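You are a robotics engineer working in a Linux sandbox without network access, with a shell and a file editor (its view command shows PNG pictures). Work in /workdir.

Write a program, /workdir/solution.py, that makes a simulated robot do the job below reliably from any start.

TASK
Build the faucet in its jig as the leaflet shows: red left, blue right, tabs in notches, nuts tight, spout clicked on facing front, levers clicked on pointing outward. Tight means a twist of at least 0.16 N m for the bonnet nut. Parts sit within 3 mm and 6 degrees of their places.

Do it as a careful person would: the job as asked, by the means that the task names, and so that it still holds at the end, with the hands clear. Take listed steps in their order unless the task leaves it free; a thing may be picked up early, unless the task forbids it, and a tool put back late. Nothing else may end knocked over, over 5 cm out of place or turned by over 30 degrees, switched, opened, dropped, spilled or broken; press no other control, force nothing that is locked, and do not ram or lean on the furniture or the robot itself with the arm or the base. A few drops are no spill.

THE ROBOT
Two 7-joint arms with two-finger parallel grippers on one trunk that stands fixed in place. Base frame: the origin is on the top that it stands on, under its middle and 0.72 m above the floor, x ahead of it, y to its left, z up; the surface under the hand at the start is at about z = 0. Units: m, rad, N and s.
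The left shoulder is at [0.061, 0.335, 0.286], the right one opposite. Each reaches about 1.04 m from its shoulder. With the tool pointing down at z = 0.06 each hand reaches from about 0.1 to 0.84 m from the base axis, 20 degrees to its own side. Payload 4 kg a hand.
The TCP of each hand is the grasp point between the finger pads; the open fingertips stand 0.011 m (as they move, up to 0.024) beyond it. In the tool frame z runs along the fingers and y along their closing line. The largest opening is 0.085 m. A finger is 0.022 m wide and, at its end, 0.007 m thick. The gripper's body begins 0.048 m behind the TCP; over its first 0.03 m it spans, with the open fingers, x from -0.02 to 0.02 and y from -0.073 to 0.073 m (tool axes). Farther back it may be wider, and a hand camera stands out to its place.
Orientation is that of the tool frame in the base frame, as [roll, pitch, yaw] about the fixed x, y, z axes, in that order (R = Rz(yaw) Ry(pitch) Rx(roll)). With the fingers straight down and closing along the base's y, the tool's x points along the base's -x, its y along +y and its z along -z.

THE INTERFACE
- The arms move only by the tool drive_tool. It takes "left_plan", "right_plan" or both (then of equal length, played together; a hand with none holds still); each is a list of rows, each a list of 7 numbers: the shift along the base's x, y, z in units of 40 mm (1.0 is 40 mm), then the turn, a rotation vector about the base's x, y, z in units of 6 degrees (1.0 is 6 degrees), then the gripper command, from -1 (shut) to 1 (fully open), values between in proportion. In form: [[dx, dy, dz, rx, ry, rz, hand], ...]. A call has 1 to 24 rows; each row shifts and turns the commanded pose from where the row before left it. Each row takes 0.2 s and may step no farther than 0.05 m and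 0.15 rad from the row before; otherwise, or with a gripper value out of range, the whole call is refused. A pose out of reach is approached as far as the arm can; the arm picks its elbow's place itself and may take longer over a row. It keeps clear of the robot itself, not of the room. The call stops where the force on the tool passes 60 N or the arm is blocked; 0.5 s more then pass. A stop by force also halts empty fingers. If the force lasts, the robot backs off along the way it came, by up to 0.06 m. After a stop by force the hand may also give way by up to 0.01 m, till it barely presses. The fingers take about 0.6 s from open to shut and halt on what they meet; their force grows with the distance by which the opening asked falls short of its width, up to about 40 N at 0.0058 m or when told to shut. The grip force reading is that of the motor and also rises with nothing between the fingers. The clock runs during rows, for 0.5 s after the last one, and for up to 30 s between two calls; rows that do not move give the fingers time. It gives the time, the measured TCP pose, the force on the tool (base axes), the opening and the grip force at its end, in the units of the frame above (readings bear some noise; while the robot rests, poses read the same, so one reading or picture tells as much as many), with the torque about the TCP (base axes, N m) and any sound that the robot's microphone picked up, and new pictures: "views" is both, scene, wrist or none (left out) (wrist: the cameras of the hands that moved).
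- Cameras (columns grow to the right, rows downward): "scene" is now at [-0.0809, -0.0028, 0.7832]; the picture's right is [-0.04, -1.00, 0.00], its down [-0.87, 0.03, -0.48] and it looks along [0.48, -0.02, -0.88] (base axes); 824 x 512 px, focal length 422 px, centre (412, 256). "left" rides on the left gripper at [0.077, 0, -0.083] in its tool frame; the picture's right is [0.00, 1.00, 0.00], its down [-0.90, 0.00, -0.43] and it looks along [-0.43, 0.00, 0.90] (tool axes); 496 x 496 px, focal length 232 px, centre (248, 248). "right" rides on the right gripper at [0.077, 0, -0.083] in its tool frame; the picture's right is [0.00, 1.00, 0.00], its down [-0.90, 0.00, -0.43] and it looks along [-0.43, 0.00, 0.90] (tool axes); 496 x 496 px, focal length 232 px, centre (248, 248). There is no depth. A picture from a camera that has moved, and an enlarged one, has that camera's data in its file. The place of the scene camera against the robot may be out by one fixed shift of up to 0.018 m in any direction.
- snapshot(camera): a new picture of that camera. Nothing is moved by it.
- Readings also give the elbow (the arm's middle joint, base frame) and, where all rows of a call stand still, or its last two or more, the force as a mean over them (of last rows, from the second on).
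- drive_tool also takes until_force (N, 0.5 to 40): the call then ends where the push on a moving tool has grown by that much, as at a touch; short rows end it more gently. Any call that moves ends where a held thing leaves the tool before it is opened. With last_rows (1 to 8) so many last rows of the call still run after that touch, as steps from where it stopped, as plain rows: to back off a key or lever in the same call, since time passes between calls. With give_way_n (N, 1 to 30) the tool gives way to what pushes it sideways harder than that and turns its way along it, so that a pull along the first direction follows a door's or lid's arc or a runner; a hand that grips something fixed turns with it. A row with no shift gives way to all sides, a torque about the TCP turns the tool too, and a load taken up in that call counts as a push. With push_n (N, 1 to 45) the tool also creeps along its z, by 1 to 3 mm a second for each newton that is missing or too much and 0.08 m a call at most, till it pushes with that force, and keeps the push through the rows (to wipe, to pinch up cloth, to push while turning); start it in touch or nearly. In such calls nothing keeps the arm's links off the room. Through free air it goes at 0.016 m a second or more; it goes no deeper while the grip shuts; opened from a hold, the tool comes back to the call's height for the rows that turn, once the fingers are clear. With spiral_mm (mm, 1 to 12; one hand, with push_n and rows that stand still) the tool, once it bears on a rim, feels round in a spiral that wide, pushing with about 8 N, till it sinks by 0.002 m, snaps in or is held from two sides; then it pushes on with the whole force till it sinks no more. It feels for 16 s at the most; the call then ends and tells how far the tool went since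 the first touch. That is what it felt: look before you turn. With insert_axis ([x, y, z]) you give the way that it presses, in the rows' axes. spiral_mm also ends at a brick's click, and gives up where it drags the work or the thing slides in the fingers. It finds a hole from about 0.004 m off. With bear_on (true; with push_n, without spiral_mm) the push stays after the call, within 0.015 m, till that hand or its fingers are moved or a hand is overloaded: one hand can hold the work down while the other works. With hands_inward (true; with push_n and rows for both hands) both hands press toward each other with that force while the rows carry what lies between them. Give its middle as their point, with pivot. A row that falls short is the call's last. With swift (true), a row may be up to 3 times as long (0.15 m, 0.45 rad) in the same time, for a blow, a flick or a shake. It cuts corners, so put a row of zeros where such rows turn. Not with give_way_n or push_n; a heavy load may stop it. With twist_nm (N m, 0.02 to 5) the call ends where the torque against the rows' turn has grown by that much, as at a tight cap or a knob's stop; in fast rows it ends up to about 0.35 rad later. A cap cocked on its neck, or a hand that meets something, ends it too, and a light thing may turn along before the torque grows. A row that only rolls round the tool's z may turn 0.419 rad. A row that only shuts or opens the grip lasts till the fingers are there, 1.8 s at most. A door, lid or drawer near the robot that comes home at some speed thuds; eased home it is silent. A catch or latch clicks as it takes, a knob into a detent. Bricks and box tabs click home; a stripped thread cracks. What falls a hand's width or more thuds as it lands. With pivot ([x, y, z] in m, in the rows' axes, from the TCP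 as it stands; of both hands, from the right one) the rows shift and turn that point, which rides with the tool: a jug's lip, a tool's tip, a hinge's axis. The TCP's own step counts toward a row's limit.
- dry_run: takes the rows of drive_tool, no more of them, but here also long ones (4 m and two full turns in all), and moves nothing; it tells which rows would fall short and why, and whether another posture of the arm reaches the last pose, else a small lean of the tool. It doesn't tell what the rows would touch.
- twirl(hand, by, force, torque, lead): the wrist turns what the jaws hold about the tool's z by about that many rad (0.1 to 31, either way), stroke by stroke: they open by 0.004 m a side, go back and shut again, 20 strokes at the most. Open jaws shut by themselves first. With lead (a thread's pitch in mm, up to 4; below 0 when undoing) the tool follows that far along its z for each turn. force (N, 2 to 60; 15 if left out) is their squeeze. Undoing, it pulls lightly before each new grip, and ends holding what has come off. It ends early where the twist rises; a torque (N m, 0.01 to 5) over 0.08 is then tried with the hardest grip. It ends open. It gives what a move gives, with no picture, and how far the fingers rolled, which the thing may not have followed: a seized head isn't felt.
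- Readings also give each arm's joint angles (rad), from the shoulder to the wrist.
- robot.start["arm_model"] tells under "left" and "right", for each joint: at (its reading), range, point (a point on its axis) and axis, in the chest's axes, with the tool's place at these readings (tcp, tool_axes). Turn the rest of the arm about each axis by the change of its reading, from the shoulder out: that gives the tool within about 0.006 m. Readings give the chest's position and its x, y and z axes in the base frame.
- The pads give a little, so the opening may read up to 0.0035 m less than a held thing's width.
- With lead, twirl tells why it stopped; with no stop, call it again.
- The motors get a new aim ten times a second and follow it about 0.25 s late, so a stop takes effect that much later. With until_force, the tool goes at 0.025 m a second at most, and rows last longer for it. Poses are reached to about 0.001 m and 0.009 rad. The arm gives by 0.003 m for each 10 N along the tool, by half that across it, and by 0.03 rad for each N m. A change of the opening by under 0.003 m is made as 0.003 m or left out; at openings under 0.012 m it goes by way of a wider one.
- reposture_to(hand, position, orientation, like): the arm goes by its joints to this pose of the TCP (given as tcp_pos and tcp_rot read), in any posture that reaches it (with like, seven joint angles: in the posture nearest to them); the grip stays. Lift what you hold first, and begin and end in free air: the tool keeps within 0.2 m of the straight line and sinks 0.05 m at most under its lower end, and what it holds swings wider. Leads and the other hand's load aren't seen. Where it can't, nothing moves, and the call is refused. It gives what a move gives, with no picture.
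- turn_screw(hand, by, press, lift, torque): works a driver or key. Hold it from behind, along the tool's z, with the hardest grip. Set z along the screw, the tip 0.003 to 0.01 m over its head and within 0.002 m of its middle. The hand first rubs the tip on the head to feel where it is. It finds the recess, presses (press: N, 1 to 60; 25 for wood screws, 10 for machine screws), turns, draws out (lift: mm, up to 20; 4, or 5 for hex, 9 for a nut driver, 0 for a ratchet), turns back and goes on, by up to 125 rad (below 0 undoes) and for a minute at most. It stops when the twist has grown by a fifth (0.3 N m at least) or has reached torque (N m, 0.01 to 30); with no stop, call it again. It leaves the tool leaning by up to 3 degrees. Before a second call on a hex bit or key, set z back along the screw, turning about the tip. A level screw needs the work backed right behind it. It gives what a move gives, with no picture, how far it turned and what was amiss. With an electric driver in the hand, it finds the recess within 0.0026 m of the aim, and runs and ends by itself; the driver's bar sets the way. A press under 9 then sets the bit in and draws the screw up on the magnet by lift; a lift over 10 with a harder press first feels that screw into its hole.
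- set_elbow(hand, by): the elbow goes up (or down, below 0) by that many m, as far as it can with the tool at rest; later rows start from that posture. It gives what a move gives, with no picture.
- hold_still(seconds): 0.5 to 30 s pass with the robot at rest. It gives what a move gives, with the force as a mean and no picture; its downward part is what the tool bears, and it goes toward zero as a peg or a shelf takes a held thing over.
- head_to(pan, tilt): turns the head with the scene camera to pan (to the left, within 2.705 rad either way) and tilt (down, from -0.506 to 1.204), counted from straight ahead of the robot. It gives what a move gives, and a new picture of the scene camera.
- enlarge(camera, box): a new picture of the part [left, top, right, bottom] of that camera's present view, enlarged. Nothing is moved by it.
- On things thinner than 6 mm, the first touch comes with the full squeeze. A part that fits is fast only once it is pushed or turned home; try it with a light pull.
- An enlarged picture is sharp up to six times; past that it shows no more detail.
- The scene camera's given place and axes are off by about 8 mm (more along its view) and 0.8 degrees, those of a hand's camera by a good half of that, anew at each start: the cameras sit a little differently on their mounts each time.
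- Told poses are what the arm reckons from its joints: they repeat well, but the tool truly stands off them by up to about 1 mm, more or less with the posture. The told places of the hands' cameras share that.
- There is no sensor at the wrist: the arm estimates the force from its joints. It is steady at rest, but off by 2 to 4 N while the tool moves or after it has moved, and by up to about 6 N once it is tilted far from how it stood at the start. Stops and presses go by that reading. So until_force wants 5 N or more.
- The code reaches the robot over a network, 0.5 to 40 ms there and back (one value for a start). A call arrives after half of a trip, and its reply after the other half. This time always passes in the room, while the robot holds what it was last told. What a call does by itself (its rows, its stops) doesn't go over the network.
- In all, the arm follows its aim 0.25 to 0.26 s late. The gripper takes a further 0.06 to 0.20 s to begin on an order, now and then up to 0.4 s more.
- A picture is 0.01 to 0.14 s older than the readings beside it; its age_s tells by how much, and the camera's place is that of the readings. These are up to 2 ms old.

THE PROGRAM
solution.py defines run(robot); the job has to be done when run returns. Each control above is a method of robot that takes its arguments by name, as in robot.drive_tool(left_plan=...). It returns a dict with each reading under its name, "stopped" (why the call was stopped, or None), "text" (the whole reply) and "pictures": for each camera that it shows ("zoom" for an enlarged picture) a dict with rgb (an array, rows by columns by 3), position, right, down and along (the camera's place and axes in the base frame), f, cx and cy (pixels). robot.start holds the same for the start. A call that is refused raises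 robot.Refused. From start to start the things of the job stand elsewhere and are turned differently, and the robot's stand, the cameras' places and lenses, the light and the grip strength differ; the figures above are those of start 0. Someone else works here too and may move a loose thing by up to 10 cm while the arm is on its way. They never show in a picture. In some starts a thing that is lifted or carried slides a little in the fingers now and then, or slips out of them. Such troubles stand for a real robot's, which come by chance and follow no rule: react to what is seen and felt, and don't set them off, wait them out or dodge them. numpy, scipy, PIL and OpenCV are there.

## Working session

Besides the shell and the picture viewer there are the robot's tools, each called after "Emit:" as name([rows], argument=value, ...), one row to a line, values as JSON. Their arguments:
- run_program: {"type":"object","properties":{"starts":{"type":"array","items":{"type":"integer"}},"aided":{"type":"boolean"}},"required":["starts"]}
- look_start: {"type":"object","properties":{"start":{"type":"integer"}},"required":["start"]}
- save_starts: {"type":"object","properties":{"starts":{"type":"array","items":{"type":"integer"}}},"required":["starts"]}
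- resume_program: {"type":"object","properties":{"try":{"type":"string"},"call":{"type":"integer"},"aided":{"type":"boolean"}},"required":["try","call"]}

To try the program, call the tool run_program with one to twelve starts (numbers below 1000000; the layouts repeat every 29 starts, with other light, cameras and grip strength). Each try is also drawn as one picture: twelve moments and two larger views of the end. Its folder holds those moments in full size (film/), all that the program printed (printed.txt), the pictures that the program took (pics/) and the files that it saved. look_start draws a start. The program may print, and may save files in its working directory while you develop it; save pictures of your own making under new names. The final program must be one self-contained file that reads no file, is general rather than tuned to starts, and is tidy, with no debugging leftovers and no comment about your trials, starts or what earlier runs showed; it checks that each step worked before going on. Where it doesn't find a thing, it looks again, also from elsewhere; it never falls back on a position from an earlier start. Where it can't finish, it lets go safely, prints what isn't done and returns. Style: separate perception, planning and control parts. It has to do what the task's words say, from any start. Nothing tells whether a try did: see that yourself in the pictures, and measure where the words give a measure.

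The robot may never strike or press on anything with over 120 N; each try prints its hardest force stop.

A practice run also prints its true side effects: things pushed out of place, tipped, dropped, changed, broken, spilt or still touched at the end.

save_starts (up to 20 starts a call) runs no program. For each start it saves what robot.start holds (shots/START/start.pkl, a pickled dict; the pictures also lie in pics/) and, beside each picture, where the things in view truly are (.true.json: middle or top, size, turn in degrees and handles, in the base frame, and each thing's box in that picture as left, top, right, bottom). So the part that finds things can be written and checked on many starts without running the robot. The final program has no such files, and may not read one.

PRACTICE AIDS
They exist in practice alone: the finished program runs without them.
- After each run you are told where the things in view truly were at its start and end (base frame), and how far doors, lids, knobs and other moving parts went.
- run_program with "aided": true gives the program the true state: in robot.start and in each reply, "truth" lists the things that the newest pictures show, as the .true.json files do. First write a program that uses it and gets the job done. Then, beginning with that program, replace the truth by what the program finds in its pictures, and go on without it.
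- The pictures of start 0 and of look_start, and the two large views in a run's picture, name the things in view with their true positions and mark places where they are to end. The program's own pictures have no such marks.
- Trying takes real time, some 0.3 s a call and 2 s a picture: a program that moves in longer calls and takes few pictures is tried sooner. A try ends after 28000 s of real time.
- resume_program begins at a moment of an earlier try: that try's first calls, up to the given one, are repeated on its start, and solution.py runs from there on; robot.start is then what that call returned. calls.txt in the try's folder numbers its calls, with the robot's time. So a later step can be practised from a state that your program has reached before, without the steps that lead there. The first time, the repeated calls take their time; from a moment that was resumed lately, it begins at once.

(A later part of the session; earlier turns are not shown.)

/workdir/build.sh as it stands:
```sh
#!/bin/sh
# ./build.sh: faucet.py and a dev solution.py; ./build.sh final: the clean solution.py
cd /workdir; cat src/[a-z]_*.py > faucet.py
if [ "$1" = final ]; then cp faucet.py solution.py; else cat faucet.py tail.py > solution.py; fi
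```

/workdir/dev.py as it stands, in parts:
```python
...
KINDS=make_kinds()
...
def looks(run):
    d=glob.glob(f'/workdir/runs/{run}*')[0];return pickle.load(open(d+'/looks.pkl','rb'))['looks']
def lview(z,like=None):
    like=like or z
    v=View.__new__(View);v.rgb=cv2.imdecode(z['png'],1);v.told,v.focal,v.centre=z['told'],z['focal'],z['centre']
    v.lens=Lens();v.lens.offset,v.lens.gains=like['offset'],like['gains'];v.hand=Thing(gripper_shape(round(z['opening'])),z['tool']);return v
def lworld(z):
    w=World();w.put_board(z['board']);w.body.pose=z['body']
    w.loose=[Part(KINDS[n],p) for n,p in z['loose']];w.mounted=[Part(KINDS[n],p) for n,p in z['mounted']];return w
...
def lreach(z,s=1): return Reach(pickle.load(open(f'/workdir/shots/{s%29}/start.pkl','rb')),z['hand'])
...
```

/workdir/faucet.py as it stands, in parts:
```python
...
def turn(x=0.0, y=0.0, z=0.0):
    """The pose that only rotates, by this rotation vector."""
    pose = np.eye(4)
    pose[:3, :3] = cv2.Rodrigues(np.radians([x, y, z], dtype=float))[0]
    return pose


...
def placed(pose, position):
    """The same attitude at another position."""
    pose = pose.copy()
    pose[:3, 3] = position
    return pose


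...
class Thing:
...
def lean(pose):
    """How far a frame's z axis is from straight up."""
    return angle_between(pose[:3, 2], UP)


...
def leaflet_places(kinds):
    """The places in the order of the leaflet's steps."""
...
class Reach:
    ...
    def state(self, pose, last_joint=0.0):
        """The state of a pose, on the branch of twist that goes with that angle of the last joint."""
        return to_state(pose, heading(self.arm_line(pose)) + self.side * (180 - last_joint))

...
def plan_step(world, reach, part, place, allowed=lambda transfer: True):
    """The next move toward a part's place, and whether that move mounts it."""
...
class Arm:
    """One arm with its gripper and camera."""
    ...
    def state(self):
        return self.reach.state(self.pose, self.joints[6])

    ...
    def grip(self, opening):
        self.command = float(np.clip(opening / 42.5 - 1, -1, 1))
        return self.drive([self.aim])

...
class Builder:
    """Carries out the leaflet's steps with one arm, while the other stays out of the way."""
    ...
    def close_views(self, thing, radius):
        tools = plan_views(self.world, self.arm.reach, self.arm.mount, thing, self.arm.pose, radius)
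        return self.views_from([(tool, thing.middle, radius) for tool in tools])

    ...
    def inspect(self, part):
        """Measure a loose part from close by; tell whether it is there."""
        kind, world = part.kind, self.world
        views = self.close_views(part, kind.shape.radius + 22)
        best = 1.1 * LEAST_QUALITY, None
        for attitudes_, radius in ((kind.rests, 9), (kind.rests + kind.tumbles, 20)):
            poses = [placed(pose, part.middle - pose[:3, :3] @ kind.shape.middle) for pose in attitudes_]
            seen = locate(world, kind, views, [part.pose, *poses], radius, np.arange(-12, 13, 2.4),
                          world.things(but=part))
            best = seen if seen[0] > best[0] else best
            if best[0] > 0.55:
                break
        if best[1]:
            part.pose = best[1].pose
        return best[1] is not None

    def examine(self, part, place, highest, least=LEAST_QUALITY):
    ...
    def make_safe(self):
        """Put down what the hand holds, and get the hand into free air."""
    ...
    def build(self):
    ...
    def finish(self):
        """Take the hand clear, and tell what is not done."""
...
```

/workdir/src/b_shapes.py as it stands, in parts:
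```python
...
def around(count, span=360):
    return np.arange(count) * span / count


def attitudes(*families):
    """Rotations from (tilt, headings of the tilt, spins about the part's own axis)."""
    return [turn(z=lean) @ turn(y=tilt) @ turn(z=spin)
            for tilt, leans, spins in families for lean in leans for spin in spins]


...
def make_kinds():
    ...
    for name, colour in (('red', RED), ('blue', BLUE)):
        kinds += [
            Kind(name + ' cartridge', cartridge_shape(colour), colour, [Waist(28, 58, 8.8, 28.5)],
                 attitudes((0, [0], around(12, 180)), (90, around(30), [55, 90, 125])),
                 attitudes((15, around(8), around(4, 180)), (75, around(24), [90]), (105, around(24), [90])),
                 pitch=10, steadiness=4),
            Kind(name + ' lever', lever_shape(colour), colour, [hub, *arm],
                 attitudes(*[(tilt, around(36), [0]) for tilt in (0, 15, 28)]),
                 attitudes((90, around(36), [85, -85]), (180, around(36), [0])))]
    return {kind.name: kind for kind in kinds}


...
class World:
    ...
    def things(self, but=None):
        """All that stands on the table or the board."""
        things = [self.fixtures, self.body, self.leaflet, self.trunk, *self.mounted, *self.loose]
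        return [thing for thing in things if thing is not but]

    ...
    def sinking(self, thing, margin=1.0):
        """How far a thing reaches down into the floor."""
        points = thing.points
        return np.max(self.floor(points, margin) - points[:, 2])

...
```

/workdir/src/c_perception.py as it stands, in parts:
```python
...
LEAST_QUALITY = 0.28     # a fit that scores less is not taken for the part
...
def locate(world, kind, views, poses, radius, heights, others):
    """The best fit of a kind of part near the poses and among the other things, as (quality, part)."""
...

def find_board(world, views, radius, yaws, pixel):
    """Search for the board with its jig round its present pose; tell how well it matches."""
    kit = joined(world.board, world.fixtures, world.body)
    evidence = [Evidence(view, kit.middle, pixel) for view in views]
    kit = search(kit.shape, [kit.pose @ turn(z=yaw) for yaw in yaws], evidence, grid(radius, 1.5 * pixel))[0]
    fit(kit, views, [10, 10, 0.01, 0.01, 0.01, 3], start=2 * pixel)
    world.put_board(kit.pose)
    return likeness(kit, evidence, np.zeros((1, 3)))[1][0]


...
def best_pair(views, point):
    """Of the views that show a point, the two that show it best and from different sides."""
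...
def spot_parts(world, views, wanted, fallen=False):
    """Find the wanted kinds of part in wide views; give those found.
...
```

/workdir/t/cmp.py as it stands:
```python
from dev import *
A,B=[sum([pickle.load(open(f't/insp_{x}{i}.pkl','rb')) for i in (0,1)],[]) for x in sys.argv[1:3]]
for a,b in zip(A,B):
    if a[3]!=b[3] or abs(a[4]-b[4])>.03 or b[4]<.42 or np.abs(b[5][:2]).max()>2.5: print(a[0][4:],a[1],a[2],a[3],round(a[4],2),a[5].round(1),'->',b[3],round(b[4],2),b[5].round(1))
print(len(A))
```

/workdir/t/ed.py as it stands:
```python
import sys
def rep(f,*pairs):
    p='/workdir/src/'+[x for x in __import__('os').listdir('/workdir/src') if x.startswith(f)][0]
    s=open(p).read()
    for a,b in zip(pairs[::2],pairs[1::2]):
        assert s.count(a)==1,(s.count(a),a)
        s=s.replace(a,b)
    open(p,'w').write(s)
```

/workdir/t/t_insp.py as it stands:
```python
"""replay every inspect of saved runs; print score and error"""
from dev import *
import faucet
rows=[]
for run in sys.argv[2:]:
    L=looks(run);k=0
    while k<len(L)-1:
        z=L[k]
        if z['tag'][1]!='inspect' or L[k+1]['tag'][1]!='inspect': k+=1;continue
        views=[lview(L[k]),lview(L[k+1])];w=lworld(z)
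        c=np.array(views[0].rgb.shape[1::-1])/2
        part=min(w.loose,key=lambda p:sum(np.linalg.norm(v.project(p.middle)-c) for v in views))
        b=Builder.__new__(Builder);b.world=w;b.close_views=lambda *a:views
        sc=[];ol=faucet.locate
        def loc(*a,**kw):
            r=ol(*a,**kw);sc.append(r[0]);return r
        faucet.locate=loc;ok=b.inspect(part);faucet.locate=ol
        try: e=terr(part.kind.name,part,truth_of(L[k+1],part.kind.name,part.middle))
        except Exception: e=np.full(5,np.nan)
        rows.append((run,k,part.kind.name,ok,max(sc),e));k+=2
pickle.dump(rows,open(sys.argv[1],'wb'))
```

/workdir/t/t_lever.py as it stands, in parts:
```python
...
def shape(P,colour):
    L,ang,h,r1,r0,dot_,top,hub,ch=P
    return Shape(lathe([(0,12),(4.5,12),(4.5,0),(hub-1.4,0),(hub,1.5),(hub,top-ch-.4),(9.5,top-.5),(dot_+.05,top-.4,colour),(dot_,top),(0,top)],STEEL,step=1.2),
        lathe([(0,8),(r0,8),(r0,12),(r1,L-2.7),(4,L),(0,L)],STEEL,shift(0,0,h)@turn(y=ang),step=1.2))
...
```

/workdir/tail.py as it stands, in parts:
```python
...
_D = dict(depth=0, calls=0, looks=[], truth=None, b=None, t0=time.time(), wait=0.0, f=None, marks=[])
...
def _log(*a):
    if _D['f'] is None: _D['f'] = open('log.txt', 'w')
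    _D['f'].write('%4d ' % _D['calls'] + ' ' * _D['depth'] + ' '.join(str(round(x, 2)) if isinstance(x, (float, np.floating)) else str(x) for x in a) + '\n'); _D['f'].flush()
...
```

View /workdir/v/m.png

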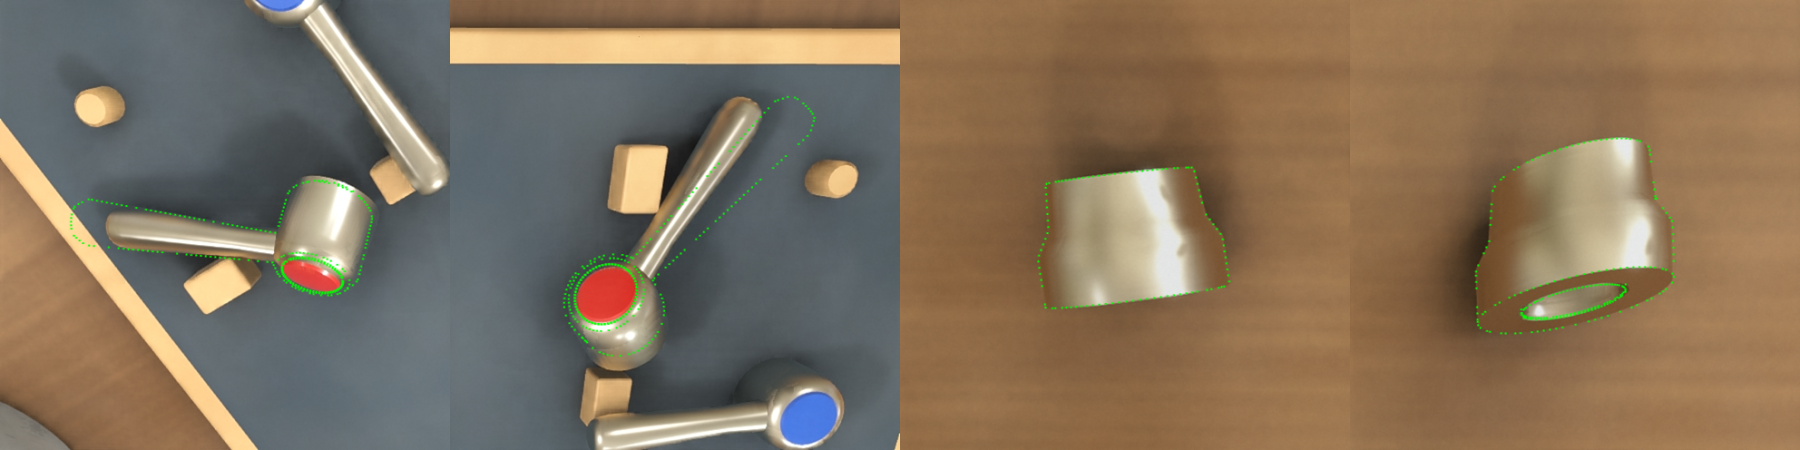

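```bash
cd /workdir/t && export OPENBLAS_NUM_THREADS=1 PYTHONPATH=$PYTHONPATH:/workdir && cat > e41.py <<'E'
from ed import rep
rep('b',
"""                 attitudes((90, around(36), [85, -85]), (180, around(36), [0])))]""",
"""                 attitudes((48, around(36), [75, -75]), (90, around(36), [85, -85]), (180, around(36), [0])))]""")
rep('c',
"""def find_board(""",
"""def measure(world, part, views):
    \"\"\"Fit a loose part in close views, in ever less common attitudes; tell whether it is there.\"\"\"
    kind, others = part.kind, world.things(but=part)
    nudges = [turn(*vector) for vector in itertools.product(range(-24, 25, 12), repeat=3)]
    share, best = 0.0, part
    for attitudes_, radius in ((kind.rests, 9), (kind.rests + kind.tumbles, 20), (None, 9)):
        near = part if attitudes_ else best
        poses = [placed(pose, near.middle - pose[:3, :3] @ kind.shape.middle)
                 for pose in [near.pose, *(attitudes_ or nudges @ near.pose)]]
        seen = locate(world, kind, views, poses, radius, np.arange(-12, 13, 2.4), others)
        share, best = seen if seen[0] > share + 0.01 else (share, best)
        if share > 0.55:
            break
    if share > 1.1 * LEAST_QUALITY:
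        part.pose = best.pose
    return share > 1.1 * LEAST_QUALITY


def find_board(""")
rep('e',
"""        kind, world = part.kind, self.world
        views = self.close_views(part, kind.shape.radius + 22)
        best = 1.1 * LEAST_QUALITY, None
        for attitudes_, radius in ((kind.rests, 9), (kind.rests + kind.tumbles, 20)):
            poses = [placed(pose, part.middle - pose[:3, :3] @ kind.shape.middle) for pose in attitudes_]
            seen = locate(world, kind, views, [part.pose, *poses], radius, np.arange(-12, 13, 2.4),
                          world.things(but=part))
            best = seen if seen[0] > best[0] else best
            if best[0] > 0.55:
                break
        if best[1]:
            part.pose = best[1].pose
        return best[1] is not None
""","""        return measure(self.world, part, self.close_views(part, part.shape.radius + 22))
""")
E
python e41.py && cd .. && ./build.sh && (python t/t_insp.py t/insp_c0.pkl 030_start15 030_start18 030_start29 030_start40 030_start49 &
python t/t_insp.py t/insp_c1.pkl 030_start53 030_start57 030_start65 030_start68 030_start77; wait); python t/cmp.py b c | sed 's/  */ /g'
cat > t/s4.py <<'E'
from dev import *
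L=looks('030_start53');views=[lview(L[k]) for k in range(51,57)];w=lworld(L[56])
f=spot_parts(w,views,[KINDS['ring']],True);print([(p.middle,lean(p.pose)) for p in f])
w.loose+=f;place=leaflet_places(KINDS)[3];reach=lreach(L[56],53)
tr,m=plan_step(w,reach,f[0],place);print(m,tr.cost,tr.grasp.width,tr.opening,tr.release,reach.state(f[0].pose@tr.grasp.pose),reach.state(tr.goal@tr.grasp.pose),lean(tr.goal),w.sinking(Thing(f[0].shape,tr.goal)))
print(locate(w,KINDS['ring'],best_pair(views,f[0].middle),[f[0].pose],2,[0],w.things(but=f[0]))[0])
E
python t/s4.py
```

```text
start15 81 spout True 0.41 [ 0.1 -0.4 -0.5 0. 0. ] -> True 0.41 [ 0.1 -0.4 -0.5 0. 0. ]
start18 79 collar True 0.37 [-1.1 -0.3 -0.3 0.5 0. ] -> True 0.37 [-1.1 -0.3 -0.3 0.5 0. ]
start18 110 spout True 0.34 [ 0.6 0.9 -2.2 0. -0.1] -> True 0.36 [-0.1 0.6 -1.5 0. 0. ]
start18 138 spout True 0.4 [-0.6 0.3 -1.1 0. -0. ] -> True 0.4 [-0.6 0.3 -1.1 0. -0. ]
start18 147 spout True 0.41 [-1.3 -1.1 -1.3 -0.1 -0.3] -> True 0.41 [-1.3 -1.1 -1.3 -0.1 -0.3]
start18 174 rod False 0.16 [ 6.8 -117. 91.6 -96.8 0. ] -> False 0.16 [ 6.8 -117. 91.6 -96.8 0. ]
start18 182 rod False 0.25 [ -6.1 16.5 18. -97. 0. ] -> True 0.43 [-0.7 -0.2 -1.4 0.2 0. ]
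start18 190 rod True 0.39 [-0.4 -0.1 -0.9 -0.3 0. ] -> True 0.39 [-0.4 -0.1 -0.9 -0.3 0. ]
start18 196 rod True 0.41 [-1. 0.3 -1. -1.3 0. ] -> True 0.41 [-1. 0.3 -1. -1.3 0. ]
start40 74 spout True 0.34 [-1.2 0.6 -2.5 0. 0.1] -> True 0.34 [-1.2 0.6 -2.5 0. 0.1]
start40 102 spout True 0.41 [-1.2 1.2 -1.8 0. 0.1] -> True 0.44 [-1.3 1.2 -1.8 0.6 0.1]
start49 71 spout True 0.39 [ 0.1 0.3 -1.3 0. 0.1] -> True 0.39 [ 0.1 0.3 -1.3 0. 0.1]
start49 86 red lever True 0.36 [ -0.3 2.1 5.5 -10.8 0. ] -> True 0.56 [ 1. -0.2 -0.4 -1.3 0. ]
start57 79 spout True 0.39 [-0.8 -0.1 -1.2 0. 0. ] -> True 0.39 [-0.8 -0.1 -1.2 0. 0. ]
start68 58 collar False 0.03 [ 36.4 -48. 0.2 0. 0. ] -> False 0.04 [ 36.4 -48. 0.2 0. 0. ]
start77 78 spout True 0.39 [-1. -0.1 -1. 0. -0.1] -> True 0.39 [-1. -0.1 -1. 0. -0.1]
160
[(array([ 584.29, -278.7 ,   12.47]), np.float64(89.16706436341865))]
False 9.010845597622692 23.2 37.2 37.2 [ 591.34 -270.42   31.87  -22.2    18.92 -130.43] [ 470.1  -223.57   23.79   48.     -0.07  -90.09] 11.999999999999988 -4.574574874394909
0.5910270720843378
```

```bash
cd /workdir && cat > t/hook_drop.py <<'E'
# practice only: let parts go in mid-carry, to exercise the recovery
def _run(robot):
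    rng = np.random.default_rng(int(abs(robot.start['left_tcp_pos'][0] * 1e7 + robot.start['pictures']['scene']['position'][0] * 1e9)) + 1)
    todo, st = {}, dict(place=None, row=None)
    follow, rows, fill = Arm.follow, Arm.rows, Builder.fill
    def _rows(arm, states):
        R = rows(arm, states)
        if st['row'] is not None and sys._getframe(1).f_code.co_name == 'drive':
            for r in R:
                st['row'] -= np.linalg.norm(r[:3]) * 40
                if st['row'] < 0: r[6] = float(np.clip((_D['b'].width + 8) / 42.5 - 1, -1, 1))
        return R
    def _follow(arm, corners):
        b = _D['b']
        if b.held and todo.get(st['place']) and 'carry' in [f.name for f in traceback.extract_stack()]:
            todo[st['place']] = False
            P = np.array([arm.aim, *corners])[:, :3]
            st['row'] = rng.uniform(0, 0.9) * np.linalg.norm(np.diff(P, axis=0), axis=1).sum()
            _log('HOOK DROP after', st['row'], P.tolist() and P.round())
            for c in corners:
                r = follow(arm, [c])
                if r or st['row'] < 0: break
            st['row'] = None
            arm.grip(b.width + 8); arm.grip(0)
            return r
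        return follow(arm, corners)
    def _missing(b):
        wanted = [p.kind for p in b.places if p not in b.filled and p not in st.setdefault('skip', [])]
        for part in b.world.loose:
            if part.kind in wanted: wanted.remove(part.kind)
        return wanted
    def _fill(b, place):
        if place in st.setdefault('skip', []): return
        st['place'] = place.name
        todo.setdefault(place.name, rng.random() < dict(spout=.9, rod=.7, collar=.6).get(place.kind.name, .45))
        try: fill(b, place)
        except Impasse as e:
            _log('IMPASSE', e); print('IMPASSE', e); b.make_safe(); st['skip'].append(place)
            if 'cartridge' in place.name: st['skip'] += [p for p in b.places if p.name.split()[0] == place.name.split()[0]]
    review = Builder.review
    Builder.review = lambda b, p: review(b, p) if p in b.filled else None
    Arm.follow, Arm.rows, Builder.fill, Builder.missing = _follow, _rows, _fill, _missing
    import builtins
    globals()['print'] = lambda *a: None if 'slipped' in str(a) else builtins.print(*a)
    b = Builder(robot)
    try: b.build()
    except Exception as e: print('Giving up', e)
    b.finish()
E
cp t/hook_drop.py hook.py && ./build.sh && cp -r src t/src_031
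```

```text
(no output)
```

```bash
cd /workdir && export OPENBLAS_NUM_THREADS=1 PYTHONPATH=$PYTHONPATH:/workdir && (python t/t_route2.py 0 15 > t/r2a.txt 2>&1 & python t/t_route2.py 19 24 > t/r2b.txt 2>&1; wait); tail -n 8 t/r2a.txt t/r2b.txt | cut -c1-250; cat t/t_route2.py | head -50
```

```text
==> t/r2a.txt <==
0 71 right cartridge S25 S7 M1; detour to left nut 2 0.1s; detour carry right nut 2 0.2s; right nut S7 M1
15 67 right cartridge S20 S8 M1; left lever M8

==> t/r2b.txt <==
19 64 right cartridge S8 M0; collar S5 M4; left lever S5 M0
24 70 left cartridge S16 S7 M0; right cartridge S8 M0; left nut S5 M1; detour to right nut 2 0.1s; collar S5 M4
from dev import *
from t_plan import layout
import faucet
n=[0]
_sw=faucet.shortest_way
def sw(*a):
    r=_sw(*a);n[0]+=1;return r
faucet.shortest_way=sw
for s in map(int,sys.argv[1:]):
    w=layout(s);st=pickle.load(open(f'shots/{s}/start.pkl','rb'));hand='left' if w.body.pose[1,1]<0 else 'right';reach=Reach(st,hand);out=[];t0=time.time()
    class R: start=st
    arm=Arm(R,hand,st);now=reach.state(w.body.pose@shift(z=200)@turn(z=10)@DOWN)
    def go(T,op,what,part=None,ih=None):
        global now
        t=time.time();k=n[0];g=reach.state(T);r=plan_route(w,reach,now,g,op,part,ih)
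        if r is None: out.append(f'NOROUTE {what} {now} {g} {time.time()-t:.1f}s')
        elif n[0]>k: out.append(f'detour {what} {len(r)} {time.time()-t:.1f}s')
        if r is not None or 'view' not in what: now=g
    for place in leaflet_places(KINDS):
        c=[p for p in w.loose if p.kind is place.kind]
        if not c: out.append(place.name+' unseen');continue
        part=min(c,key=lambda p:np.linalg.norm(p.middle-(w.body.pose@place.home)[:3,3]));o=''
        for k in range(4):
            V=plan_views(w,reach,arm.mount,part,to_pose(now),part.shape.radius+22)
            if len(V)<2: out.append(f'{place.name} views {len(V)}')
            for T in V: go(T,85,'view '+place.name)
            tr,m=plan_step(w,reach,part,place)
            if tr is None: o+=' NONE';break
            T=part.pose@tr.grasp.pose;go(T@shift(z=-BACK_OFF),tr.opening,'to '+place.name)
            now=reach.state(shift(z=LIFT)@T);G=tr.goal@tr.grasp.pose
            go(shift(z=place.entry+12 if m else 25)@G,tr.grasp.width,'carry '+place.name,part,inverse(tr.grasp.pose))
            now=reach.state(G@shift(z=-BACK_OFF))
            if not m or tr.cost>6 or k: o+=f" {'M' if m else 'S'}{tr.cost:.0f}"
            part.pose=tr.goal;part.staged=True
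            if m: break
        part.pose=w.body.pose@place.home;sc=joined(part,w.body)
        for T in plan_views(w,reach,arm.mount,sc,to_pose(now),sc.shape.radius+4): go(T,85,'view ex '+place.name)
        w.loose.remove(part);w.mounted.append(part)
        if o: out.append(place.name+o)
    print(s,round(time.time()-t0),'; '.join(out),flush=True)
```

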